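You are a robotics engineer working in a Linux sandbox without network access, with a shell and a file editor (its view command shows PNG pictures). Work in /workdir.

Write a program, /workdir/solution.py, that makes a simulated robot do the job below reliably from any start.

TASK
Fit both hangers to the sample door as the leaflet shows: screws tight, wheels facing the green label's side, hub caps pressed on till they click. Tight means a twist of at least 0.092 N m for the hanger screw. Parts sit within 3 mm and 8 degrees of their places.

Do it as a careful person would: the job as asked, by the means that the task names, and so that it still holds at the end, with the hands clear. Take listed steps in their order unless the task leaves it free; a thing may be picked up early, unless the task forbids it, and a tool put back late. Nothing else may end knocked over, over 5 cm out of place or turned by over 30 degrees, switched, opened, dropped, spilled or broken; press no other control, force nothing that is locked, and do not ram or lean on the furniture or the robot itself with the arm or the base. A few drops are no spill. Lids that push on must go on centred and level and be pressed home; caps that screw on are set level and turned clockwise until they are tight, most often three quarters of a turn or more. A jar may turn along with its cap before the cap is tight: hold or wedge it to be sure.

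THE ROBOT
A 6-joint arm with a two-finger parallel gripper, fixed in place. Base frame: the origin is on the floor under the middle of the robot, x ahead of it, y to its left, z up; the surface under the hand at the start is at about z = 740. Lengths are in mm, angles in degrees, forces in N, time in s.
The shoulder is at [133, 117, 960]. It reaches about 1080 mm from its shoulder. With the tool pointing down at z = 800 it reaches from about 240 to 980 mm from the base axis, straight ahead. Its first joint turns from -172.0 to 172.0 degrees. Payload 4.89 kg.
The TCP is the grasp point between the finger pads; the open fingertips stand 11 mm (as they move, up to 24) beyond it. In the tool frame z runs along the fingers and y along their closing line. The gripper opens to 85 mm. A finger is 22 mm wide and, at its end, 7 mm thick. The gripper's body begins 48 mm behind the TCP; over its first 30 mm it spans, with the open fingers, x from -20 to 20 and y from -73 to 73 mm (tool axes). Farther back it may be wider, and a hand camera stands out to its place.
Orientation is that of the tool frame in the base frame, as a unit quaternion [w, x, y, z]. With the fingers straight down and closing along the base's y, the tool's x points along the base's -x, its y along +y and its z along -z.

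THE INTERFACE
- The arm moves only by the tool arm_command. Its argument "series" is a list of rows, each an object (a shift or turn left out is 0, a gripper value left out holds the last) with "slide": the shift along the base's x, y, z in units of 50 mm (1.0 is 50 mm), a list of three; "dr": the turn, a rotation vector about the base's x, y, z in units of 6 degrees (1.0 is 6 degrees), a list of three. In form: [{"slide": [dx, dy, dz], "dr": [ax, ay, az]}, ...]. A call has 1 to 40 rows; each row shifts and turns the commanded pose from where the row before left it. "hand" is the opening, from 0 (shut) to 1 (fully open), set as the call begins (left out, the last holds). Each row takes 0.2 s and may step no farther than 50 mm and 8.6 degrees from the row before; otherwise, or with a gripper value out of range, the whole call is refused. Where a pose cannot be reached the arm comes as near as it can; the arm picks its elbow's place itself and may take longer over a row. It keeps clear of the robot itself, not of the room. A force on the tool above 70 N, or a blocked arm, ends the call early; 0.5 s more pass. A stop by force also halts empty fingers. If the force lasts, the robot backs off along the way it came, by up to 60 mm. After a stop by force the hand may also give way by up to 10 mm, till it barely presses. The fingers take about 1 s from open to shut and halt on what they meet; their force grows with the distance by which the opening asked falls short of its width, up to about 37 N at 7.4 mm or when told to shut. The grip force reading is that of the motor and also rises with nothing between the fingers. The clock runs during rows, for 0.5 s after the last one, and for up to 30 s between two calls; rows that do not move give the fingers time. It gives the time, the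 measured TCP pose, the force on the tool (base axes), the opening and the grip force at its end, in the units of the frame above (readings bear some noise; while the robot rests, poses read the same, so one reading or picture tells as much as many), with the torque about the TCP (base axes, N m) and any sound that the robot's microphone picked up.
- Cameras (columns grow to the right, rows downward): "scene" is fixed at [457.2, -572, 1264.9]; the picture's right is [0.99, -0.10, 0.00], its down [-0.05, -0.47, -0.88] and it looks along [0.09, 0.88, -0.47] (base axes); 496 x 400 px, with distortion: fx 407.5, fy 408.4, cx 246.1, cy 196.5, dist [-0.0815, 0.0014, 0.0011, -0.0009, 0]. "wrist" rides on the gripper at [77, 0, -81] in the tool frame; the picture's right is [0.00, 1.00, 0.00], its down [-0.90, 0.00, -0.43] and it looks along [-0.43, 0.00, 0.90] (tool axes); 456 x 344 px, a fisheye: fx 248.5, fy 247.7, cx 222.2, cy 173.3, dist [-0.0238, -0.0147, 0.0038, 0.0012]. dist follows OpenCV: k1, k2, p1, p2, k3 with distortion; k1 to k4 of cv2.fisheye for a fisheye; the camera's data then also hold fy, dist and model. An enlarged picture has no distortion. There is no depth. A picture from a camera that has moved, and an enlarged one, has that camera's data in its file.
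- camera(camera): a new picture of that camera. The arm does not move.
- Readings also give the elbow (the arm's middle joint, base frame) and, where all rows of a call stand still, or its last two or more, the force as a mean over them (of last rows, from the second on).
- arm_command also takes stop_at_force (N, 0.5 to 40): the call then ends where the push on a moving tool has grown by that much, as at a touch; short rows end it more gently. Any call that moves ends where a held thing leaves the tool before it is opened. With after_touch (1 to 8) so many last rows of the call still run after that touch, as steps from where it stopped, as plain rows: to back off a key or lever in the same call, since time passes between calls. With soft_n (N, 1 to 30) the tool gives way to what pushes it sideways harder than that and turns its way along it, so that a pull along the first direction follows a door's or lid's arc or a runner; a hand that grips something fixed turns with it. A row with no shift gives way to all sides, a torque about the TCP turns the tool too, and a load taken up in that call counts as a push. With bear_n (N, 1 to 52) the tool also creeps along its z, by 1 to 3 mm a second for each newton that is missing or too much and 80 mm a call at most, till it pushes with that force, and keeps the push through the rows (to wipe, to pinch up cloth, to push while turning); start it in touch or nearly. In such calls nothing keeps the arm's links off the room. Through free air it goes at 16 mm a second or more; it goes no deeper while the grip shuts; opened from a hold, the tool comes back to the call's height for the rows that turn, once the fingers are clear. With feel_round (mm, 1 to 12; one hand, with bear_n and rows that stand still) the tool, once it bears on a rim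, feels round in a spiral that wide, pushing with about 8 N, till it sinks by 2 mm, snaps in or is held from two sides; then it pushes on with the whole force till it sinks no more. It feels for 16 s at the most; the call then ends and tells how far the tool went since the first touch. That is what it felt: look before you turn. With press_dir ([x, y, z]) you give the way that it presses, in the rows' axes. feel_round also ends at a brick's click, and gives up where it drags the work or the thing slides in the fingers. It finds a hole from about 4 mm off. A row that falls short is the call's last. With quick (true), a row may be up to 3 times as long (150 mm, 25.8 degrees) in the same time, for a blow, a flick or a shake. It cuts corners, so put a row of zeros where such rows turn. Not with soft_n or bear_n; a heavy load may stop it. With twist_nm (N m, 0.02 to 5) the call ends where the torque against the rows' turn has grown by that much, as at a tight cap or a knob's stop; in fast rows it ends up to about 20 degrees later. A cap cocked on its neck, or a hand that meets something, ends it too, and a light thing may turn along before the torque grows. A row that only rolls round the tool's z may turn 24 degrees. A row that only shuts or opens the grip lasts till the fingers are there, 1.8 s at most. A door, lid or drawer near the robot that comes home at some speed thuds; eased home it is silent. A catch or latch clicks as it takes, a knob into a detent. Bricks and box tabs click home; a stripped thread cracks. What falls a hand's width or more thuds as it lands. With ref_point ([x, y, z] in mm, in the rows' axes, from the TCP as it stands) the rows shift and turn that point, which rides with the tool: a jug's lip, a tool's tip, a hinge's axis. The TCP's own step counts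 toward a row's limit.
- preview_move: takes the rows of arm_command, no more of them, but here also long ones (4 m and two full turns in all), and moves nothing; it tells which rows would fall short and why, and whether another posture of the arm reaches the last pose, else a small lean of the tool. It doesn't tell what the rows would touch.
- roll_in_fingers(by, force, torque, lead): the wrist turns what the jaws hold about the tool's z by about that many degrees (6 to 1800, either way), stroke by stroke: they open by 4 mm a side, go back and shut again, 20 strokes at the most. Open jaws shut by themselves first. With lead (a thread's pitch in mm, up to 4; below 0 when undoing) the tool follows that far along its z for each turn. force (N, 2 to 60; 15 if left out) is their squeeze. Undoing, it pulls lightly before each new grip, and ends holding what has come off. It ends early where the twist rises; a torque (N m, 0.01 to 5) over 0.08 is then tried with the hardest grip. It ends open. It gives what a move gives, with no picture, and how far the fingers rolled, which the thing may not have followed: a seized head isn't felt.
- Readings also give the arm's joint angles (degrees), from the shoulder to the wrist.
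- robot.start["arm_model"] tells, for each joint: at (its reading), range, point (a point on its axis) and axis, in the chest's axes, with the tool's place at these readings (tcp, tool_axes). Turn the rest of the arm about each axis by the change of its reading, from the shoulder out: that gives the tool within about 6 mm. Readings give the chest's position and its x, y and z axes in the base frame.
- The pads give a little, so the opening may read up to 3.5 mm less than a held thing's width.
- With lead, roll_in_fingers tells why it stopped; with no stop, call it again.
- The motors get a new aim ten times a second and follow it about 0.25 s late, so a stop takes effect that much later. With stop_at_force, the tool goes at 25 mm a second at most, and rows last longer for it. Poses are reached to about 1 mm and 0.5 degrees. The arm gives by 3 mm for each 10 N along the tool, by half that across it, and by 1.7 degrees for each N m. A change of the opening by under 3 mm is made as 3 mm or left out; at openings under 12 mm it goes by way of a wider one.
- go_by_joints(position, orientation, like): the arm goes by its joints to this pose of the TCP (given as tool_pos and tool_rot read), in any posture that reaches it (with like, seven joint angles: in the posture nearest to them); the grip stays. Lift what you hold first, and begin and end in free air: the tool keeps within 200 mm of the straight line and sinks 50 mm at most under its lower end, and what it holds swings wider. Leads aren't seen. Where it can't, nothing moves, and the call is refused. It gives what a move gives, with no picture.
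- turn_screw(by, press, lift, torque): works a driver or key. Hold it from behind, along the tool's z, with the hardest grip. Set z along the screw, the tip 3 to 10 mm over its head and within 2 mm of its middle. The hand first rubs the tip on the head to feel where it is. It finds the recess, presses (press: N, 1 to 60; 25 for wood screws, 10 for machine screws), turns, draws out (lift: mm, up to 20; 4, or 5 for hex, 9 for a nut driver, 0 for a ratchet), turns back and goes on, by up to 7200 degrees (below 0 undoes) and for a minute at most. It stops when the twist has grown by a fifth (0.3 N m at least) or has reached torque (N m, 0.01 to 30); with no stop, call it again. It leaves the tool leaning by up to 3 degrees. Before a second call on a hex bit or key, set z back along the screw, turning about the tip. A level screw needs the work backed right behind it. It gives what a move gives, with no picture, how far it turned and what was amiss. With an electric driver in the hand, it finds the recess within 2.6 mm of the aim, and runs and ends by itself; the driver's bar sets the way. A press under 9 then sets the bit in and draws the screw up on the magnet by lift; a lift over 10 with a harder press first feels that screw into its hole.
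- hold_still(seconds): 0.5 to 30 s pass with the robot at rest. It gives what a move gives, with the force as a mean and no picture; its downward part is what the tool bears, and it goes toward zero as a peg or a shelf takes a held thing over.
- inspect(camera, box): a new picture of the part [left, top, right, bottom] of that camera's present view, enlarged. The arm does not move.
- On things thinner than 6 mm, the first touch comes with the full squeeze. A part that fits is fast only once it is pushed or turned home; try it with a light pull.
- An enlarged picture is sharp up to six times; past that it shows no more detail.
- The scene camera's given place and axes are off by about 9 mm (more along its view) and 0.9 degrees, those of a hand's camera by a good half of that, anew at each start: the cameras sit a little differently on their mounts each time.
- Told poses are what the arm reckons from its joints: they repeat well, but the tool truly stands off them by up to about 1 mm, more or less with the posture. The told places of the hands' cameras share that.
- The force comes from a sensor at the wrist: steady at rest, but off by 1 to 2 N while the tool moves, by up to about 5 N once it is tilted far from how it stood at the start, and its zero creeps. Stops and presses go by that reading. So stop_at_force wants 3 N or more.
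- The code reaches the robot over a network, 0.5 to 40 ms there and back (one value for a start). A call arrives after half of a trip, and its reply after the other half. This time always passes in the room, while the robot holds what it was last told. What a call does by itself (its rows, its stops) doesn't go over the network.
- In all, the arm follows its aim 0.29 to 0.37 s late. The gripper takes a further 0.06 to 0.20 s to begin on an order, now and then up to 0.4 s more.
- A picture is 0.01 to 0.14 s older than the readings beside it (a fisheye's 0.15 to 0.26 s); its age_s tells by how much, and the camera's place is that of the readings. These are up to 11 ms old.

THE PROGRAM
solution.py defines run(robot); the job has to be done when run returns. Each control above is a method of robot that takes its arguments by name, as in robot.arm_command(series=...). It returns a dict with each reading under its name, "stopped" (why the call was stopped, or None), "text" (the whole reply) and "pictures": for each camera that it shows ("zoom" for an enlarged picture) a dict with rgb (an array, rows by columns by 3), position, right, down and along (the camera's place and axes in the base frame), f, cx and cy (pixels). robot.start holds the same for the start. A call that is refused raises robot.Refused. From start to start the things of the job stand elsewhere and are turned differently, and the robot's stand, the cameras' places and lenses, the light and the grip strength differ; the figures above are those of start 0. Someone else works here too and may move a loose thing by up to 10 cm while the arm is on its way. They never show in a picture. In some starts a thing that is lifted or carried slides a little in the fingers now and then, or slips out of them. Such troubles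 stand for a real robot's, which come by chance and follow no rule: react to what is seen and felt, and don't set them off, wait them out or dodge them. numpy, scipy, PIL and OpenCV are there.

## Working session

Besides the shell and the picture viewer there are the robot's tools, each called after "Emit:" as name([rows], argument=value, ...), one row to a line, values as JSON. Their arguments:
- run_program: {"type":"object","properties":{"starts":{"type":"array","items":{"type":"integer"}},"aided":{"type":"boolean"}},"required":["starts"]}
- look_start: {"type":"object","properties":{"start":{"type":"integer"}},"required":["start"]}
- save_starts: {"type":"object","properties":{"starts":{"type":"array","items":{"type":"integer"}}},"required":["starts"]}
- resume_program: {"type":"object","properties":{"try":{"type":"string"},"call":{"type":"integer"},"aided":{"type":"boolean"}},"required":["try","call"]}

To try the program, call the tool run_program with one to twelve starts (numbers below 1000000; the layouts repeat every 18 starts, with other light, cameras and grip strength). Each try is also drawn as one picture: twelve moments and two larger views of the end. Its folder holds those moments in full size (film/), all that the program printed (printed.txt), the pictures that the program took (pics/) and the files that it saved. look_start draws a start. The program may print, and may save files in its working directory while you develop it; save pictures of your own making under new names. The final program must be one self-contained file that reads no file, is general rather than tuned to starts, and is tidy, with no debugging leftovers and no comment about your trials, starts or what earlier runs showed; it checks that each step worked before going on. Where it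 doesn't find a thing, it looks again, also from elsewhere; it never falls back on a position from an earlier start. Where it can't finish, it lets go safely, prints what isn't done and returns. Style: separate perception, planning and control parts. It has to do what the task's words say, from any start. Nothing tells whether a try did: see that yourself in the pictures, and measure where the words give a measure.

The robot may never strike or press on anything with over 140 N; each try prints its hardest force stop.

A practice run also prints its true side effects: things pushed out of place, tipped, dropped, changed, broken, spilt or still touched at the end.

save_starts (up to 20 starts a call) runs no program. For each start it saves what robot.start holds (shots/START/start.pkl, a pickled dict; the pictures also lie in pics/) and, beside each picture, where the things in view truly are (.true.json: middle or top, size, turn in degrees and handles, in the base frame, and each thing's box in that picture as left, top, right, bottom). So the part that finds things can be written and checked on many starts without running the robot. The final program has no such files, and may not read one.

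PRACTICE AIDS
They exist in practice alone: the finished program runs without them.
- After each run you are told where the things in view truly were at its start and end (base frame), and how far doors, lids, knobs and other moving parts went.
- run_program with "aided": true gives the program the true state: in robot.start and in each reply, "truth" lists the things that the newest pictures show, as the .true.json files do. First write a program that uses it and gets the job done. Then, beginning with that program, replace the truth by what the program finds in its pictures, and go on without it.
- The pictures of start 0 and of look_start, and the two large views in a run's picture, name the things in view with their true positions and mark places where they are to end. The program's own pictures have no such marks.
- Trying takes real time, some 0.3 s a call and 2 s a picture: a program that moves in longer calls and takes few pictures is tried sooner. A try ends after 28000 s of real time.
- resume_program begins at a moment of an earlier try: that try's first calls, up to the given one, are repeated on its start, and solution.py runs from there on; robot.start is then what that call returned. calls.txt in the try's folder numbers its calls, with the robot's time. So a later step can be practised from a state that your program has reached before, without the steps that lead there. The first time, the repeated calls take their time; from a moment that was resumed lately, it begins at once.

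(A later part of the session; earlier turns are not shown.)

```bash
cd /workdir && ls && wc -l src/*.py
```

```text
dev
pics
runs
shots
solution.py
src
start0
   216 src/a_geometry.py
   181 src/b_parts.py
   220 src/c_fit.py
   250 src/d_scene.py
   185 src/e_plan.py
   129 src/e_qgrasp.py
   186 src/f_control.py
   204 src/g_scout.py
   318 src/h_fitter.py
    83 src/i_job.py
  1972 total
```

```bash
cd /workdir && cat src/a_geometry.py src/b_parts.py
```

```text
import itertools
from collections import namedtuple

import cv2
import numpy as np
from scipy import ndimage
from scipy.optimize import least_squares
from scipy.spatial import ConvexHull
from scipy.spatial.transform import Rotation

# =====================================================================================
# Geometry: poses are 4 x 4 matrices, lengths mm, angles degrees
# =====================================================================================

X, Y, Z = np.eye(3)
DOWN = np.diag([-1.0, 1.0, -1.0])


def unit(v):
    v = np.asarray(v, float)
    return v / np.maximum(np.linalg.norm(v, axis=-1, keepdims=True), 1e-12)


def norm(v):
    return float(np.linalg.norm(v))


def rot(axis, degrees):
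    return Rotation.from_rotvec(unit(axis) * np.radians(degrees)).as_matrix()


def axis_turns(axis, degrees):
    return Rotation.from_rotvec(np.radians(degrees)[:, None] * axis).as_matrix()


def turn_vector(R):
    return np.degrees(Rotation.from_matrix(R[:3, :3]).as_rotvec())


def pose(p=(0, 0, 0), R=None):
    T = np.eye(4)
    T[:3, 3] = p
    if R is not None:
        T[:3, :3] = R
    return T


def turned(axis, degrees):
    return pose(R=rot(axis, degrees))


def small_pose(x):
    """The pose for a shift x[:3] and a rotation vector x[3:6]."""
    return pose(x[:3], Rotation.from_rotvec(np.radians(x[3:6])).as_matrix())


def inv(T):
    return pose(-T[:3, :3].T @ T[:3, 3], T[:3, :3].T)


def carry(T, points):
    return np.asarray(points, float) @ T[:3, :3].T + T[:3, 3]


def shifted(T, d):
    return pose(T[:3, 3] + d, T[:3, :3])


def blend(A, B, t):
    w = turn_vector(B[:3, :3] @ A[:3, :3].T)
    return pose(A[:3, 3] + t * (B[:3, 3] - A[:3, 3]), small_pose(np.r_[0, 0, 0, t * w])[:3, :3] @ A[:3, :3])


def angle_between(a, b):
    return float(np.degrees(np.arccos(np.clip(unit(a) @ unit(b), -1, 1))))


def swing(a, b):
    """The shortest rotation that takes direction a to direction b."""
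    axis = np.cross(a, b)
    if norm(axis) < 1e-9:
        axis = np.cross(a, X if abs(unit(a)[0]) < 0.9 else Y)
    return rot(axis, angle_between(a, b))


def heading(v):
    return float(np.degrees(np.arctan2(v[1], v[0])))


def wrap(degrees):
    return (degrees + 180.0) % 360.0 - 180.0


def box(x, y, z):
    """Corners of a box; each argument is a (low, high) pair or a half width."""
    spans = [(-s, s) if np.isscalar(s) else s for s in (x, y, z)]
    return np.array(list(itertools.product(*spans)), float)


def ring(r, z, at=(0, 0), n=36):
    a = np.arange(n) * 2 * np.pi / n
    return np.c_[at[0] + r * np.cos(a), at[1] + r * np.sin(a), np.full(n, float(z))]


def lathe(*profile, n=36):
    return np.vstack([ring(r, z, n=n) for r, z in profile])


def frame(hx, hy, z, at=(0, 0)):
    return np.array([[-hx, -hy, z], [hx, -hy, z], [hx, hy, z], [-hx, hy, z]], float) + [at[0], at[1], 0]


class Shape:
    """A union of convex solids, with sample points along its edges and along marks on its faces."""

    def __init__(self, solids, marks=(), step=1.0):
        self.solids, self.planes, samples = [], [], []
        for corners in solids:
            hull = ConvexHull(corners)
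            self.solids.append(corners[hull.vertices])
            self.planes.append(np.unique(hull.equations.round(5), axis=0))
            normals = hull.equations[:, :3]
            for i, others in enumerate(hull.neighbors):
                for k, j in enumerate(others):
                    bend = normals[i] @ normals[j]
                    if j > i and bend < 0.99999:
                        a, b = corners[np.delete(hull.simplices[i], k)]
                        samples += self._along(a, b, normals[i], normals[j], bend < 0.9, step)
        first_mark = len(samples)
        for outline, normal in marks:
            for a, b in zip(outline, np.roll(outline, -1, axis=0)):
                samples += self._along(a, b, normal, normal, True, step)
        table = np.array(samples)
        self.points, self.tangents, self.n1, self.n2 = (table[:, i:i + 3] for i in (0, 3, 6, 9))
        self.sharp, self.lengths = table[:, 12] > 0, table[:, 13]
        self.exposed = self.points.copy()
        sunk = np.maximum(-self.distance(self.points[first_mark:]), 0)
        self.exposed[first_mark:] += self.n1[first_mark:] * sunk[:, None]
        self.corners = np.vstack(self.solids)
        self.middle = (self.corners.min(0) + self.corners.max(0)) / 2
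        self.radius = float(np.linalg.norm(self.corners - self.middle, axis=1).max())

    @staticmethod
    def _along(a, b, n1, n2, sharp, step):
        length = norm(b - a)
        n = max(1, round(length / step))
        return [np.r_[a + (b - a) * (i + 0.5) / n, (b - a) / length, n1, n2, sharp, length / n] for i in range(n)]

    def hides(self, points, eye, margin=-0.15):
        """Which points (own frame) have this shape between them and the eye."""
        hidden = np.zeros(len(points), bool)
        for planes in self.planes:
            height = points @ planes[:, :3].T + planes[:, 3] - margin
            rate = (eye - points) @ planes[:, :3].T
            t = -height / np.where(np.abs(rate) < 1e-9, 1e-9, rate)
            enter = np.where(rate <= -1e-9, t, 0).max(1)
            leave = np.where(rate > -1e-9, t, 1).min(1)
            hidden |= np.maximum(enter, 0) < np.minimum(leave, 1)
        return hidden

    def visible(self, eye):
        """Indices of the edge samples that show from the eye (own frame)."""
        to_eye = eye - self.points
        f1, f2 = (to_eye * self.n1).sum(1) > 0, (to_eye * self.n2).sum(1) > 0
        index = np.flatnonzero((f1 != f2) | (self.sharp & f1))
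        return index[~self.hides(self.exposed[index], eye)]

    def distance(self, points):
        """A lower bound of the distance of each point (own frame) from the shape."""
        return np.min([(points @ p[:, :3].T + p[:, 3]).max(1) for p in self.planes], axis=0)


class Boxes:
    """A set of oriented boxes."""

    def __init__(self, centres, axes, halves):
        self.centres, self.halves = np.reshape(centres, (-1, 3)), np.reshape(halves, (-1, 3))
        self.axes = np.reshape(axes, (-1, 3, 3))

    @staticmethod
    def round(*clouds, grow=0.0):
        low, high = (np.array([f(c, axis=0) for c in clouds]) for f in (np.min, np.max))
        return Boxes((low + high) / 2, [np.eye(3)] * len(clouds), (high - low) / 2 + grow)

    def at(self, T):
        return Boxes(carry(T, self.centres), T[:3, :3] @ self.axes, self.halves)

    @staticmethod
    def join(*sets):
        return Boxes(*(np.concatenate([getattr(boxes, k) for boxes in sets]) for k in ("centres", "axes", "halves")))

    def gaps(self, centres, axes, halves, far=40.0):
        """For each of the given boxes, a lower bound of its distance from this set (far at the most)."""
        local = np.einsum("noi,oij->noj", centres[:, None] - self.centres, self.axes)
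        rough = np.linalg.norm(np.maximum(np.abs(local) - self.halves, 0), axis=2) - np.linalg.norm(halves, axis=1)[:, None]
        n, o = np.nonzero(rough < far)
        C = np.swapaxes(self.axes[o], 1, 2) @ axes[n]
        A, t, mine, theirs = np.abs(C), local[n, o], self.halves[o], halves[n]
        gap = np.maximum((np.abs(t) - mine - np.einsum("mij,mj->mi", A, theirs)).max(1),
                         (np.abs(np.einsum("mij,mi->mj", C, t)) - theirs - np.einsum("mij,mi->mj", A, mine)).max(1))
        a, b = [1, 2, 0], [2, 0, 1]
        apart = (np.abs(t[:, b, None] * C[:, a] - t[:, a, None] * C[:, b]) - mine[:, a, None] * A[:, b] - mine[:, b, None] * A[:, a]
                 - theirs[:, None, a] * A[:, :, b] - theirs[:, None, b] * A[:, :, a])
        length = np.sqrt(np.maximum(1 - C * C, 1e-9))
        gap = np.maximum(gap, np.where(length > 0.02, apart / length, -far).max((1, 2)))
        out = np.full(len(centres), far)
        np.minimum.at(out, n, gap)
        return out

    def hide(self, points, eye):
        """Which points have one of the boxes between them and the eye."""
        start = np.einsum("noi,oij->noj", points[:, None] - self.centres, self.axes)
        run = np.einsum("noi,oij->noj", np.broadcast_to((eye - points)[:, None], start.shape), self.axes)
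        run = np.where(np.abs(run) < 1e-9, 1e-9, run)
        a, b = (-self.halves - start) / run, (self.halves - start) / run
        return (np.maximum(np.minimum(a, b).max(2), 0) < np.minimum(np.maximum(a, b).min(2), 1)).any(1)


# =====================================================================================
# The things of the job
# =====================================================================================

TABLE = 740.0

# The door has its origin midway between the floors of its recesses, x along it and y toward the label's side.
DOOR_HEIGHT = 101.8
RECESSES, HOLES = (115.0, -115.0), (28.0, -28.0)
LABEL = np.array([[x, 17.5, z] for x, z in ((-45, -52.8), (45, -52.8), (45, -26.8), (-45, -26.8))])
DOOR = Shape([box(180, 17.5, (-96, 3))],
             [(LABEL, Y)] + [(frame(38.5, 13.5, 3, (x, 0)), Z) for x in RECESSES]
             + [(ring(2.6, 0, (x + dx, 0), 18), Z) for x in RECESSES for dx in HOLES], step=1.5)
DOOR_FEET = Shape([box(x, y, (-DOOR_HEIGHT, z)) for x in ((110, 150), (-150, -110)) for y, z in ((55, -97.5), (22, -56))]
                  + [lathe((5, -98), (5, -94), n=8) + [x, y, 0] for x in (-130, 130) for y in (-42, 42)], step=100)

# The part of the table, round the door, that is searched; and where the arm does not go.
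WORK_SPACE = box((-560, 540), (-430, 260), (-150, 700))
NO_GO = Boxes.round(box(2000, (-900, -430), 2000), box((540, 900), 2000, 2000), box((-1500, -560), (-900, -100), (-200, 200)))

# The leaflet has its origin at the middle of its foot and leans back, away from y.
LEAFLET_LEAN = pose([0, 0, 1], rot(X, 29.6))
LEAFLET = Shape([np.vstack([carry(LEAFLET_LEAN, box(210, (-1.5, 0), (0, 301))), box(210, (-195, -193), (0, 1))])], step=100)
LEAFLET_BOXES = Boxes.join(Boxes.round(box(213, (-90, 3), (0, 304))).at(LEAFLET_LEAN), Boxes.round(box(213, (-198, -110), (0, 180))))

BRACKET = Shape([box(38, 13, (0, 3)), box(13, 7.5, (3, 27))],
                [(frame(10, 4.5, 27), Z)] + [(ring(3.15, z, (x, 0), 18), n) for x in HOLES for z, n in ((3, Z), (0, -Z))])
POST = Shape([np.vstack([lathe((9.5, 0), (9.5, 8)), box(9.5, (-43, 0), (0, 8)), box(8.5, (-44, 0), (1, 7))]),
              lathe((6.5, 8), (6.5, 12.2)), lathe((4, 12.2), (4, 22.4)), lathe((2.8, 22.4), (2.8, 28), (1.8, 30))])
WHEEL = Shape([lathe((15.1, 0), (17, 2.2), (17, 7.8), (15.1, 10))], [(ring(4.35, 10), Z), (ring(4.35, 0), -Z)])
CAP = Shape([lathe((8, 0), (8, 9.8), (6.8, 11))], [(ring(3, 0, n=20), -Z)])
SCREW = Shape([lathe((4.6, 0), (4.6, 2.9), (2.9, 4.1), n=24), lathe((2.45, 0), (2.45, -14.7), (1.6, -16), n=24)], step=0.6)


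def rounded_box(half, low, high, r):
    """Corners of an upright square bar with rounded edges."""
    quarter = np.radians([0, 22.5, 45, 67.5, 90])
    ball = np.array([(np.cos(a) * np.cos(b), np.sin(a) * np.cos(b), np.sin(b)) for a in quarter for b in quarter]) * r
    corners = [(ball + [half - r, half - r, 0]) * [sx, sy, sz] + [0, 0, z]
               for sx in (-1, 1) for sy in (-1, 1) for sz, z in ((-1, low + r), (1, high - r))]
    return np.unique(np.vstack(corners).round(4), axis=0)


# The driver has its origin at the tip, and its way bar along x.
DRIVER_LENGTH, DRIVER_WIDTH = 220.0, 41.4
DRIVER = Shape([rounded_box(DRIVER_WIDTH / 2, 114, DRIVER_LENGTH, 5.5), lathe((6, 86), (14, 95), (14, 114), n=24),
                lathe((0.6, 0), (2.4, 3.5), (2.4, 14), n=16), lathe((3, 16), (3, 86), n=16)],
               [(frame(*half, DRIVER_LENGTH), Z) for half in ((5.2, 1.2), (1.2, 5.2))], step=1.5)
DRIVER_BOXES = Boxes.round(*DRIVER.solids, box(31, 4, (98, 107)))
BLOCK_HEIGHT, IN_BLOCK = 70.0, pose([0, 0, 5.5])
TOOL_BLOCK = Shape([box(35, 52.5, (0, BLOCK_HEIGHT))], [(ring(4.8, BLOCK_HEIGHT, n=20), Z)], step=1.5)
PARKED_DRIVER = Shape([carry(IN_BLOCK, solid) for solid in DRIVER.solids] + TOOL_BLOCK.solids, step=2)

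Grip = namedtuple("Grip", "centre axis width")


class Kind:
    """A kind of loose part.

    rests: how it can lie, the usual way first; twins: the turns that leave it looking the same;
    grips: where it can be pinched, the best first; lean: the tool's best lean for that;
    colour: a test of its redness, yellowness and brightness against the table's."""

    def __init__(self, name, shape, rests, twins, grips, lean, colour):
        self.name, self.shape, self.twins, self.lean, self.colour = name, shape, twins, lean, colour
        self.rests = [pose([*-(R @ shape.middle)[:2], -(shape.corners @ R[2]).min()], R) for R in rests]
        self.grips = [Grip(np.array(centre, float), axis, width) for centre, axis, width in grips]
        self.round = len(twins) > 2


UPRIGHT, OVER, ON_END = np.eye(3), rot(X, 180), rot(Y, 90)
SPINS = [turned(Z, a) for a in range(0, 360, 15)]
BRACKETS = Kind("bracket", BRACKET, [UPRIGHT, rot(X, 102.9), OVER, rot(Y, 136.2)], SPINS[::12],
                [((0, 0, 18), X, 26), ((0, 0, 18), Y, 15), ((0, 0, 1.5), X, 76)], 0,
                lambda red, yellow, bright: red < 0.35 and (yellow > 0.2 or bright > 0.3))
SCREWS = Kind("screw", SCREW, [rot(Y, 82), OVER], SPINS, [((0, 0, 1.45), Y, 9.2)], 48,
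              lambda red, yellow, bright: abs(red) < 0.15 and yellow < 0.2)
POSTS = Kind("post", POST, [UPRIGHT, ON_END, rot(Y, -90), rot(X, 153.4)], SPINS[:1], [((0, -3, 4), X, 19), ((0, -17, 4), Y, 53.5)], 45,
             lambda red, yellow, bright: abs(red) < 0.15 and yellow < 0.2)
WHEELS = Kind("wheel", WHEEL, [UPRIGHT, ON_END], SPINS + [spin @ pose([0, 0, 10], OVER) for spin in SPINS], [((0, 0, 5), Y, 34)], 38,
              lambda red, yellow, bright: red < 0.2 and yellow < 0.3 and bright > 0.05)
CAPS = Kind("cap", CAP, [UPRIGHT, ON_END, OVER], SPINS, [((0, 0, 6), Y, 16)], 38, lambda red, yellow, bright: red > 0.35)
KINDS = [BRACKETS, SCREWS, POSTS, WHEELS, CAPS]

# Where a part goes: its pose on the door, the way and depth that it goes in, the site of what takes it,
# the side play at the mouth, and the forces with which it is tried.
Site = namedtuple("Site", "name kind place way depth host play forces")
SCREW_STANDING, SCREW_TIGHT, TIGHT_TWIST = 15.3, 3.0, 0.092


def leaflet_sites():
    """The sites in the order of the leaflet."""
    sites = []
    for side, x in zip(("left", "right"), RECESSES):
        post = pose([x, -4, 47], np.c_[-X, Z, Y])
        sites += [Site(f"{side} bracket", BRACKETS, pose([x, 0, 0]), -Z, 3.0, "door", 0.35, (3,))]
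        sites += [Site(f"{side} bracket's {which} screw", SCREWS, pose([x + dx, 0, SCREW_STANDING]), -Z, 3.7, f"{side} bracket", 1.3, (3,))
                  for which, dx in zip(("left", "right"), HOLES)]
        sites += [Site(f"{side} post", POSTS, post, -Z, 24.0, f"{side} bracket", 1.2, (4, 8, 12)),
                  Site(f"{side} wheel", WHEELS, post @ pose([0, 0, 12.3]), -Y, 17.7, f"{side} post", 1.0, (4, 7, 10)),
                  Site(f"{side} cap", CAPS, post @ pose([0, 0, 22.5]), -Y, 7.5, f"{side} wheel", 1.0, (3, 5))]
    return sorted(sites, key=lambda site: KINDS.index(site.kind))


def finger_reach(opening):
    """How far the fingertips stand beyond the TCP."""
    return float(np.sqrt(57.5 ** 2 - ((opening - 11) / 2) ** 2) - 33.3)


def finger_solids(opening):
    """Pad, pad holder and knuckle of both fingers, in the tool frame."""
    tip, y = finger_reach(opening), opening / 2
    one = [box(11, (y, y + 7.5), (tip - 37.5, tip)), box(7.5, (y + 7, y + 14), (tip - 40, tip - 6.5)),
           box(14, (y + 1, y + 24), (tip - 58, tip - 38.5))]
    return one + [corners * [1, -1, 1] for corners in one]


def link_solids(opening):
    """The gripper's palm and the links that carry the fingers."""
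    width = 62 + 11 * opening / 85
    return [box(20, width, (-95, -45)), box(20, min(width, opening / 2 + 38), (-45, finger_reach(opening) - 54))]


def hand_boxes(*openings):
    """The fingers at these openings, the gripper's body, the camera and the last wrist link."""
    body = [box(38, 38, (-200, -92)), box((-56, -32), 17, (-127, -88)), box((63, 103), 14, (-124, -84)),
            box((35, 70), 8, (-132, -100)), box(42, 42, (-300, -200))]
    fingers = [solid for opening in openings for solid in finger_solids(opening)]
    return Boxes.join(Boxes.round(*fingers), Boxes.round(*link_solids(max(openings)), grow=1), Boxes.round(*body, grow=4))


def hand_blockers(opening, tool):
    """What the hand hides from its own camera."""
    return [(Shape(finger_solids(opening), step=100), tool, 0.5), (Shape(link_solids(opening), step=100), tool, 1.0)]


class Thing:
    """A shape at a pose; with a kind where it is a part of the job."""

    def __init__(self, shape, T, kind=None, boxes=None):
        self.shape, self.T, self.kind = shape, T, kind
        self.own_boxes = boxes or Boxes.round(*shape.solids)

    @property
    def boxes(self):
        return self.own_boxes.at(self.T)

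    @property
    def middle(self):
        return carry(self.T, self.shape.middle)


class Bench:
    """What is known of the table: the things that have a place, by name, and those that lie loose."""

    def __init__(self):
        self.table, self.placed, self.loose = TABLE, {}, []

    @property
    def things(self):
        return [*self.placed.values(), *self.loose]

    @property
    def door(self):
        return self.placed["door"].T

    def parts(self, kind):
        return [thing for thing in self.loose if thing.kind is kind]

    def forget(self, *things):
        self.loose = [thing for thing in self.loose if thing not in things]
        self.placed = {name: thing for name, thing in self.placed.items() if thing not in things}

    def cells(self, step=20.0):
        """Points all over the work space, on the table and clear of what has its place there."""
        low, high = WORK_SPACE.min(0) + 25, WORK_SPACE.max(0) - 15
        x, y = (v.ravel() for v in np.meshgrid(np.arange(low[0], high[0], step), np.arange(high[1], low[1], -step)))
        cells = carry(self.door, np.c_[x, y, 0 * x + 8 - DOOR_HEIGHT])
        return cells[np.all([thing.shape.distance(carry(inv(thing.T), cells)) > 7 for thing in self.placed.values()], axis=0)]
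```

```bash
cd /workdir && cat src/c_fit.py src/d_scene.py | head -c 29000
```

```text
# =====================================================================================
# Perception: pictures and the fitting of shapes to their edges
# =====================================================================================

def camera_pose(picture):
    axes = np.c_[picture["right"], picture["down"], picture["along"]]
    return pose(picture["position"], Rotation.from_matrix(axes).as_matrix())


def lens_pixels(picture, local):
    """Pixels of points given in the camera's own axes, with the lens's distortion."""
    x, y, z = np.atleast_2d(local).T
    k = picture.get("dist", np.zeros(5))
    if picture.get("model") == "fisheye":
        r = np.maximum(np.hypot(x, y), 1e-9)
        t = np.arctan2(r, z)
        scale = t * (1 + k[0] * t ** 2 + k[1] * t ** 4 + k[2] * t ** 6 + k[3] * t ** 8) / r
    else:
        z = np.maximum(z, 1e-6)
        r2 = np.minimum((x * x + y * y) / (z * z), 2.0)
        scale = (1 + k[0] * r2 + k[1] * r2 ** 2) / z
    return np.c_[picture["f"] * x * scale + picture["cx"], picture.get("fy", picture["f"]) * y * scale + picture["cy"]]


class View:
    """An undistorted picture, the camera's pose, and the things known to stand in its way."""

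    def __init__(self, picture, tool, mount, blockers=()):
        self.rgb = np.ascontiguousarray(picture["rgb"], dtype=np.uint8)
        self.tool, self.T = tool, tool @ mount
        self.f, self.centre = picture["f"], np.array([picture["cx"], picture["cy"]])
        self.size = np.array(self.rgb.shape[1::-1])
        self.blockers = list(blockers)
        self._slopes, self._covers = {}, {}

    @property
    def eye(self):
        return self.T[:3, 3]

    def pixels(self, points):
        local = (np.asarray(points, float) - self.eye) @ self.T[:3, :3]
        return local[..., :2] / np.maximum(local[..., 2:], 1.0) * self.f + self.centre

    def rays(self, pixels):
        flat = (np.asarray(pixels, float) - self.centre) / self.f
        return np.concatenate([flat, np.ones_like(flat[..., :1])], axis=-1) @ self.T[:3, :3].T

    def on_level(self, pixels, z):
        rays = self.rays(pixels)
        return self.eye + rays * ((z - self.eye[2]) / np.minimum(rays[..., 2:], -1e-3))

    def scale(self, point):
        """Pixels for each mm at that point."""
        return self.f / max((point - self.eye) @ self.T[:3, 2], 1.0)

    def inside(self, pixels, margin=0):
        return ((pixels >= margin) & (pixels <= self.size - 1 - margin)).all(-1)

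    def blocked(self, points):
        hidden = np.zeros(len(points), bool)
        for shape, T, margin in self.blockers:
            back = inv(T)
            hidden |= shape.hides(carry(back, points), carry(back, self.eye), margin)
        return hidden

    def sample(self, image, pixels):
        pixels = np.asarray(pixels, np.float32)
        flat = pixels.reshape(-1, 2)
        padded = np.zeros((-(-len(flat) // 1024) * 1024 or 1024, 2), np.float32)
        padded[:len(flat)] = flat
        out = cv2.remap(image, padded.reshape(-1, 1024, 2), None, cv2.INTER_LINEAR, borderMode=cv2.BORDER_REPLICATE)
        return out.reshape(len(padded), -1)[:len(flat)].reshape(pixels.shape[:-1] + image.shape[2:])

    def slopes(self, blur):
        """Colour gradients in the log domain (scaled to the step's height), and their noise level."""
        if blur not in self._slopes:
            level = cv2.GaussianBlur(np.log(self.rgb.astype(np.float32) + 25), (0, 0), blur)
            grey = level.mean(2, keepdims=True)
            level = grey + 1.5 * (level - grey)
            gain = 2.5 * np.hypot(blur, 1.0) / 8 / np.sqrt(3)
            gx, gy = (cv2.Sobel(level, cv2.CV_32F, *d, scale=gain) for d in ((1, 0), (0, 1)))
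            self._slopes[blur] = gx, gy, float(np.median(np.sqrt((gx * gx + gy * gy).sum(2))))
        return self._slopes[blur]

    def edge_strength(self, pixels, normals, blur):
        """0 to 1: how clearly an edge with these normals passes through these pixels."""
        gx, gy, noise = self.slopes(blur)
        gx, gy = self.sample(gx, pixels), self.sample(gy, pixels)
        nx, ny = normals[..., :1].astype(np.float32), normals[..., 1:].astype(np.float32)
        across = np.sqrt(np.square(gx * nx + gy * ny).sum(-1))
        along = np.sqrt(np.square(gy * nx - gx * ny).sum(-1))
        step = np.maximum(across - along - 0.5 * noise, 0)
        return step / (step + 0.05 + noise) * self.inside(pixels, 2)

    def outline(self, shape, T):
        """The edge samples of a shape that show here: own-frame points, pixels, normals and weights."""
        index = shape.visible(carry(inv(T), self.eye))
        index = index[~self.blocked(carry(T, shape.points[index]))]
        points = carry(T, shape.points[index])
        pixels = self.pixels(points)
        run = self.pixels(points + shape.tangents[index] @ T[:3, :3].T * shape.lengths[index, None]) - pixels
        keep = self.inside(pixels, 3)
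        normals = unit(run[keep, ::-1] * [1, -1])
        return shape.points[index[keep]], pixels[keep], normals, np.linalg.norm(run[keep], axis=1)

    def within(self, mask, points):
        """Which of the points show inside a mask."""
        pixels = self.pixels(points)
        return self.inside(pixels) & (self.sample(mask.astype(np.float32), pixels) > 0.5)

    def silhouette(self, shape, T, grow=0):
        mask = np.zeros(self.rgb.shape[:2], np.uint8)
        for solid in shape.solids:
            points = carry(T, solid)
            if ((points - self.eye) @ self.T[:3, 2]).max() > 1:
                corners = np.clip(self.pixels(points), -3e4, 3e4).round().astype(np.int32)
                cv2.fillConvexPoly(mask, cv2.convexHull(corners), 1)
        return grown(mask, grow)

    def covered(self):
        """The mask of the things known to stand in the way, with a seam round them."""
        key = len(self.blockers), self.T.tobytes()
        if key not in self._covers:
            margins = [2 + (2.5 + margin) * min(self.scale(carry(T, shape.middle)), 5) for shape, T, margin in self.blockers]
            self._covers[key] = np.any([self.silhouette(*blocker[:2], m) for blocker, m in zip(self.blockers, margins)], axis=0)
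        return self._covers[key]


def grown(mask, pixels):
    """The mask widened by so many pixels, or narrowed where negative."""
    mask = mask.astype(np.uint8)
    if pixels > 0:
        return cv2.distanceTransform(1 - mask, cv2.DIST_L2, 3) <= pixels
    if pixels < 0:
        return cv2.distanceTransform(mask, cv2.DIST_L2, 3) > -pixels
    return mask > 0


def match_edges(view, shape, T, reach):
    """For each edge sample, the likeliest picture edge within reach (mm) across it."""
    points, pixels, normals, lengths = view.outline(shape, T)
    scale = view.scale(carry(T, shape.middle))
    span = max(reach * scale, 2.0)
    steps = np.arange(-np.ceil(span) - 1, np.ceil(span) + 1.5)
    blur = 1.0 if span < 8 else 1.6
    profile = view.edge_strength(pixels[:, None] + steps[:, None] * normals[:, None], normals[:, None], blur)
    before, here, after = profile[:, :-2], profile[:, 1:-1], profile[:, 2:]
    merit = here * (here >= before) * (here > after) * np.exp(-(steps[1:-1] / span) ** 2)
    best = merit.argmax(1) if len(points) else np.zeros(0, int)
    a, b, c = (v[np.arange(len(best)), best] for v in (before, here, after))
    offset = steps[1:-1][best] + np.clip(0.5 * (a - c) / np.minimum(a - 2 * b + c, -1e-6), -0.5, 0.5)
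    found = merit.max(1, initial=0) > 0.05
    weights = b * lengths / scale
    return points[found], (pixels + offset[:, None] * normals)[found], normals[found], weights[found], scale


def edge_misfit(view, T, matches):
    points, targets, normals, _, scale = matches
    return ((view.pixels(carry(T, points)) - targets) * normals).sum(1) / scale


def edge_score(views, shape, T):
    """Mean strength of the picture's edges along the shape's outline, and that outline's length in mm."""
    total = length = 0.0
    for view in views:
        _, pixels, normals, lengths = view.outline(shape, T)
        scale = view.scale(carry(T, shape.middle))
        steps = np.array([-1.0, 0.0, 1.0]) * max(0.7, 0.12 * scale)
        near = pixels[:, None] + steps[:, None] * normals[:, None]
        total += view.edge_strength(near, normals[:, None], 1.0).max(1, initial=0) @ lengths / scale
        length += lengths.sum() / scale
    return total / max(length, 1e-6), length


def fit_pose(views, shape, T, spread, axes=np.eye(3), reaches=(2.0, 1.2, 0.7, 0.4, 0.3)):
    """Refine a pose. spread: how far it may plausibly shift along and turn about the given axes."""
    spread = np.asarray(spread, float)
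    free = np.flatnonzero(spread > 0)
    pivot = pose(carry(T, shape.middle), axes)
    local = inv(pivot) @ T

    def at(x):
        return pivot @ small_pose(x) @ local

    x = np.zeros(6)
    for reach in reaches:
        matches = [match_edges(view, shape, at(x), reach) for view in views]
        weights = np.concatenate([m[3] for m in matches])
        if len(weights) < 6:
            break

        def misfit(x):
            moved = at(x)
            return np.concatenate([edge_misfit(view, moved, m) for view, m in zip(views, matches)])

        slope = np.array([misfit(x + 0.01 * np.eye(6)[i]) - misfit(x) for i in free]).T / 0.01
        for _ in range(4):
            error = misfit(x)
            w = weights / (1 + (error / (0.35 * reach)) ** 2) / 0.3 ** 2
            prior = 1 / spread[free] ** 2
            x[free] -= np.linalg.solve((slope.T * w) @ slope + np.diag(prior), slope.T @ (w * error) + prior * x[free])
    return at(x)


def slide_search(view, shape, T, u, v, reach, step):
    """The best shift of a pose along two directions, by the strength of the edges met, and its score."""
    _, pixels, normals, lengths = view.outline(shape, T)
    if len(pixels) < 6:
        return T, 0.0
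    thin = slice(None, None, max(1, len(pixels) // 110))
    pixels, normals, lengths = pixels[thin], normals[thin], lengths[thin]
    middle = carry(T, shape.middle)
    ticks = [np.arange(-(r // step), r // step + 1) * step for r in np.broadcast_to(reach, 2)]
    shifts = (ticks[0][:, None, None] * u + ticks[1][None, :, None] * v).reshape(-1, 3)
    moves = view.pixels(middle + shifts) - view.pixels(middle)
    blur = float(np.clip(round(0.5 * step * view.scale(middle)), 1, 4))
    scores = view.edge_strength(pixels + moves[:, None], normals[None], blur) @ lengths / lengths.sum()
    return shifted(T, shifts[scores.argmax()]), float(scores.max())


# =====================================================================================
# Perception: finding the things
# =====================================================================================

def tints(view):
    """Log colour channels, balanced so that the picture's greys come out equal."""
    level = np.log(cv2.GaussianBlur(view.rgb, (0, 0), 0.8).astype(np.float32) + 12)
    tint = level - level.mean(2, keepdims=True)
    flat = tint[::4, ::4].reshape(-1, 3)
    cast = np.zeros(3)
    for _ in range(3):
        off = np.linalg.norm(flat - cast, axis=1)
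        cast = np.median(flat[off <= np.median(off)], axis=0)
    return np.moveaxis(level - cast.astype(np.float32), 2, 0)


def patches(mask, join, least):
    """The pixels (column, row) of each connected patch of a mask, the largest first."""
    count, labels = cv2.connectedComponents(grown(mask, join).astype(np.uint8))
    found = [np.argwhere((labels == i) & mask)[:, ::-1].astype(float) for i in range(1, count)]
    return sorted((pixels for pixels in found if len(pixels) >= least), key=len, reverse=True)


def green_labels(view, table):
    """Rough door poses for the green patches that could be its label."""
    red, green, blue = tints(view)
    for pixels in patches((green - red > 0.07) & (green - blue > 0.02) & (2 * green - red - blue > 0.17), 2, 15)[:6]:
        spots = view.on_level(pixels, table + DOOR_HEIGHT + LABEL[:, 2].mean())[:, :2]
        middle = spots.mean(0)
        along = np.linalg.svd(spots - middle, full_matrices=False)[2][0]
        if 55 < np.ptp(spots @ along) < 150 and norm(middle) < 1200:
            yaw = heading(along) + 180 * (rot(Z, heading(along))[:2, 1] @ (view.eye[:2] - middle) < 0)
            yield pose([*middle, table + DOOR_HEIGHT], rot(Z, yaw)) @ pose([0, -17.5, 0])


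def find_door(view, table):
    """The door's pose, or None."""
    for guess in green_labels(view, table):
        tries = [slide_search(view, DOOR, guess @ turned(Z, turn), X, Y, 15, 2.5) for turn in np.arange(-15, 16, 1.5)]
        T = fit_pose([view], DOOR, max(tries, key=lambda found: found[1])[0], (10, 10, 5, 0, 0, 3), reaches=(8, 5, 3, 2))
        if edge_score([view], DOOR, T)[0] > 0.4:
            return T
    return None


def rim_contrast(views, poses, width):
    """For each pose, how much of a leaflet's rim would be seen brighter than what lies round it."""
    across, up = np.linspace(-195, 195, 16), np.linspace(15, 200, 8)
    total = count = 0
    for view in views:
        level = np.log(cv2.GaussianBlur(view.rgb, (0, 0), 0.7).mean(2, dtype=np.float32) + 25)
        level[view.covered()] = np.nan
        level[[0, -1]] = level[:, [0, -1]] = np.nan
        sides = []
        for d in (width, -width):
            rim = np.vstack([np.c_[across, 0 * across, 0 * across + d]] + [np.c_[0 * up + s * (210 - d), 0 * up, up] for s in (-1, 1)])
            points = carry(LEAFLET_LEAN, rim) @ np.swapaxes(poses[:, :3, :3], 1, 2) + poses[:, None, :3, 3]
            sides.append(view.sample(level, view.pixels(points)))
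        step = sides[0] - sides[1]
        total, count = total + np.nansum(np.clip(step / 0.35, -1, 1), axis=1), count + np.isfinite(step).sum(1)
    return total / np.maximum(count, 30)


def find_leaflet(views, door, table):
    """The pose of the leaflet behind the door, or None."""
    T = pose([*carry(door, [0, -230, 0])[:2], table], door[:3, :3])
    for reach, step, width in (((320, 140, 39), (10, 10, 3), 10), ((15, 15, 4.5), (1.5, 1.5, 0.75), 3.5)):
        x, y, yaw = (v.ravel() for v in np.meshgrid(*(np.arange(-r, r + s / 2, s) for r, s in zip(reach, step))))
        poses = np.tile(np.eye(4), (len(x), 1, 1))
        poses[:, :3, :3], poses[:, 0, 3], poses[:, 1, 3] = axis_turns(Z, yaw), x, y
        scores = rim_contrast(views, T @ poses, width)
        T = T @ poses[scores.argmax()]
    return T if scores.max() > 0.5 else None


def find_driver(view, table):
    """The pose of the block with the driver standing in it, or None."""
    red, green, blue = tints(view)
    for pixels in patches((blue - red > 0.45) & (blue - green > 0.2), 2, 60)[:2]:
        spot = view.on_level(pixels.mean(0), table + 190)
        if len(pixels) > 700 * view.scale(spot) ** 2:
            guess = pose([*spot[:2], table])
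            tries = [slide_search(view, PARKED_DRIVER, guess @ turned(Z, yaw), X, Y, 21, 3) for yaw in range(0, 180, 5)]
            T = fit_pose([view], PARKED_DRIVER, max(tries, key=lambda found: found[1])[0], (8, 8, 0, 0, 0, 5), reaches=(5, 3, 2, 1.5))
            score, length = edge_score([view], PARKED_DRIVER, T)
            if score > 0.5 and length > 400:
                return T
    return None


def calibrate(views, told, door):
    """The camera's mount and the door's pose that best explain all these views of the door."""
    def residuals(x):
        out = [x / [5, 5, 10, 0.7, 0.7, 0.7, 20, 20, 5, 0.1, 0.1, 3] * 0.5]
        for view, found in zip(views, matches):
            view.T = view.tool @ told @ small_pose(x[:6])
            out.append(edge_misfit(view, door @ small_pose(x[6:]), found) * np.sqrt(found[3] / 8))
        return np.concatenate(out)

    x = np.zeros(12)
    for reach in (14, 3, 0):
        matches = []
        for view in views:
            T = door @ small_pose(x[6:])
            if reach:
                T = slide_search(view, DOOR, T, view.T[:3, 0], view.T[:3, 1], reach, 1)[0]
            T = fit_pose([view], DOOR, T, np.array([2, 2, 2, 0.3, 0.3, 0.3]) * (0.3 + reach / 5))
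            matches.append(match_edges(view, DOOR, T, 0.35))
        x = least_squares(residuals, x, loss="soft_l1", f_scale=0.1).x
        residuals(x)
    return told @ small_pose(x[:6]), door @ small_pose(x[6:])


def split_table(view, door, table):
    """Masks of the bare table and of the unknown things on it."""
    scale = view.scale(view.on_level(view.size / 2, table))
    spots = carry(inv(door), view.on_level(np.dstack(np.meshgrid(*map(np.arange, view.size))), table))
    shown = ((spots > WORK_SPACE.min(0)) & (spots < WORK_SPACE.max(0))).all(2) & ~view.covered()
    gx, gy, noise = view.slopes(float(np.clip(round(0.5 * scale), 1, 3)))
    calm = shown & ~grown(grown(np.sqrt((gx * gx + gy * gy).sum(2)) > 0.075 + 2 * noise, 2 * scale), -2 * scale)
    labels, count = ndimage.label(calm)
    if not count:
        return calm, calm
    index = np.arange(1, count + 1)
    areas = ndimage.sum(calm, labels, index) / scale ** 2
    colours = np.array([ndimage.mean(channel, labels, index) for channel in tints(view)]).T
    off = colours - colours[np.argmax(areas / (1 + (np.ptp(colours, axis=1) / 0.1) ** 2))]
    alike = (np.ptp(off, axis=1) < 0.1) & (np.abs(off.mean(1)) < 0.6)
    cut = ndimage.maximum(grown(~np.pad(shown, 1), 2)[1:-1, 1:-1], labels, index)
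    bare = np.r_[False, alike & ((areas > 1500) | cut)][labels]
    if not bare.any():
        return bare, bare
    top = cv2.fillConvexPoly(np.zeros(bare.shape, np.uint8), cv2.convexHull(cv2.findNonZero(bare.astype(np.uint8))), 1) > 0
    return bare, thick(top & shown & ~bare, 3.5 * scale)


def thick(mask, pixels):
    """The mask without its thin parts."""
    return grown(grown(np.pad(mask, 1), -pixels), pixels)[1:-1, 1:-1]


def pieces(mask):
    labels, count = ndimage.label(mask)
    return [labels == i for i in range(1, count + 1)]


def footprint(view, blob, table):
    """The pose and the half sizes of the least rectangle on the table round a blob."""
    spots = view.on_level(np.argwhere(blob)[:, ::-1], table + 4)[:, :2]
    middle, size, angle = cv2.minAreaRect(spots.astype(np.float32))
    return pose([*middle, table], rot(Z, angle)), np.array(size) / 2


def lies(view, kind, rest, place, reach):
    """The likeliest poses of a part that lies in that way within reach of a place on the table."""
    size = kind.shape.radius
    turns = 1 if kind.round and abs(rest[2, 2]) > 0.99 else int(24 + 0.6 * size)
    tries = [slide_search(view, kind.shape, place @ turned(Z, 360 * i / turns) @ rest, place[:3, 0], place[:3, 1], reach, 0.7 + size / 40)
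             for i in range(turns)]
    return [T for T, _ in sorted(tries, key=lambda found: -found[1])[:3]]


def likeness(view, kind, T, bare, colours):
    """0 to 1: how much the picture looks like a part at this pose with bare table round it."""
    scale = view.scale(carry(T, kind.shape.middle))
    own = view.silhouette(kind.shape, T)
    body, seam = own & ~view.covered(), grown(own, 8 * scale) & ~grown(own, 5 * scale) & ~view.covered()
    if body.sum() < 0.5 * own.sum() or not seam.any() or not kind.colour(*np.median(colours[body], axis=0)):
        return 0.0
    return edge_score([view], kind.shape, T)[0] * (1 - bare[body].mean()) * min(1.0, bare[seam].mean() / 0.75)


def identify(view, blob, bare, table):
    """The part that a blob shows, or None."""
    red, green, blue = (channel - np.median(channel[bare]) for channel in tints(view))
    colours = np.dstack([red - green, green - blue, (red + green + blue) / 3])
    place, halves = footprint(view, blob, table)
    samples = colours[blob][::1 + int(blob.sum()) // 200]
    kinds = [kind for kind in KINDS if halves.max() > 0.6 * kind.shape.radius and np.mean([kind.colour(*c) for c in samples]) > 0.08]
    for usual in (True, False):
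        found = []
        for kind in kinds:
            reach = np.clip(halves + 2 - 0.5 * kind.shape.radius, 4 + kind.shape.radius / 8, 40)
            for rest in kind.rests[:1] if usual else kind.rests[1:]:
                fits = [fit_pose([view], kind.shape, T, (3, 3, 0, 0, 0, 8), reaches=(2, 1.2, 0.7)) for T in lies(view, kind, rest, place, reach)]
                found += [(likeness(view, kind, T, bare, colours), kind, T) for T in fits]
        score, kind, T = max(found, key=lambda f: f[0] + f[1].shape.radius / 400, default=(0, None, None))
        log('identify', place[:2, 3].round(), halves.round(), usual, {k.name: round(max(f[0] for f in found if f[1] is k), 2) for k in kinds})  #DBG
        if score > (0.42 if usual else 0.52):
            return Thing(kind.shape, T, kind)
    return None


def things_at(view, spot, radius, door, table):
    """The parts and other things that show within a radius of a spot."""
    found = []
    for _ in range(4):
        bare, things = split_table(view, door, table)
        near = view.silhouette(Shape([lathe((radius, 0), (radius, 1), n=12)], step=100), pose(spot))
        blobs = [blob for blob in pieces(things) if (blob & near).any()]
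        part = next(filter(None, (identify(view, blob, bare, table) for blob in blobs if footprint(view, blob, table)[1].max() < 75)), None)
        if part is None:
            break
        found.append(part)
        view.blockers.append((part.shape, part.T, 2.0))
    for blob in blobs if part is None else ():
        place, halves = footprint(view, blob, table)
        found.append(Thing(Shape([box(*np.maximum(halves - 1, 1), (0, min(30, 2.2 * halves.min())))], step=100), place))
    return found


def find_lie(views, kind, middle, table):
    """The exact pose of a loose part, however it lies, from close views; None if it is not there."""
    found = []
    for rest in kind.rests:
        for T in lies(views[0], kind, rest, pose([*middle[:2], table]), 5 + kind.shape.radius / 5):
            T = fit_pose(views, kind.shape, T, (3, 3, 0, 0, 0, 8))
            score, length = edge_score(views, kind.shape, T)
            found.append(((score - 0.3) * length * (1.15 if rest is kind.rests[0] else 1.0), score, T))
    log('lie', kind.name, [(round(f[0]), round(f[1], 2)) for f in (max((f for f in found if np.allclose(f[2][2, :3], r[2, :3], atol=.01)), key=lambda f: f[0]) for r in kind.rests)])  #DBG
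    _, score, T = max(found, key=lambda f: f[0])
    return T if score > 0.4 else None


def find_in_hand(view, shape, G, centre):
    """Where a held shape sits in the tool frame, having perhaps slid or turned between the pads; and the score.

    A shift along the line of sight does not show."""
    tool = view.tool
    ray = unit(carry(tool @ G, shape.middle) - view.eye)
    across = unit(np.cross(tool[:3, 1], ray))
    axes = np.c_[across, np.cross(ray, across), ray]
    pivot = pose(carry(G, centre))
    turns = [tool @ pivot @ turned(Y, a) @ inv(pivot) @ G for a in range(-30, 31, 3)]
    slid = max((slide_search(view, shape, T, across, axes[:, 1], (8, 0), 0.5) for T in turns), key=lambda found: found[1])[0]
    fits = [fit_pose([view], shape, T, (1, 0.3, 0, 0, turn, 0), axes, (1.2, 0.7, 0.4, 0.3)) for T, turn in ((tool @ G, 0), (tool @ G, 5), (slid, 5))]
    scores = [edge_score([view], shape, T)[0] for T in fits]
    best = int(np.argmax(scores - np.array([0, 0.025, 0.06])))
    log('in hand', np.array(scores), best, [(round((carry(T, centre) - carry(tool @ G, centre)) @ across, 2), round(turn_vector(inv(tool) @ T @ inv(G))[1], 1)) for T in fits])  #DBG
    return inv(tool) @ fits[best], scores[best]


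def find_fitted(view, shape, home, way, depth):
    """The pose of a part at or short of its home, and the score."""
    start = slide_search(view, shape, shifted(home, -way * (depth / 2 - 0.5)), way, X, (depth / 2 + 1.5, 0), 0.25)[0]
    side = unit(np.cross(way, [0.6, 0.7, 0.2]))
    T = fit_pose([view], shape, start, (0.5, 0.5, 1.5, 2, 2, 1), np.c_[side, np.cross(way, side), way])
    return T, edge_score([view], shape, T)[0]
```

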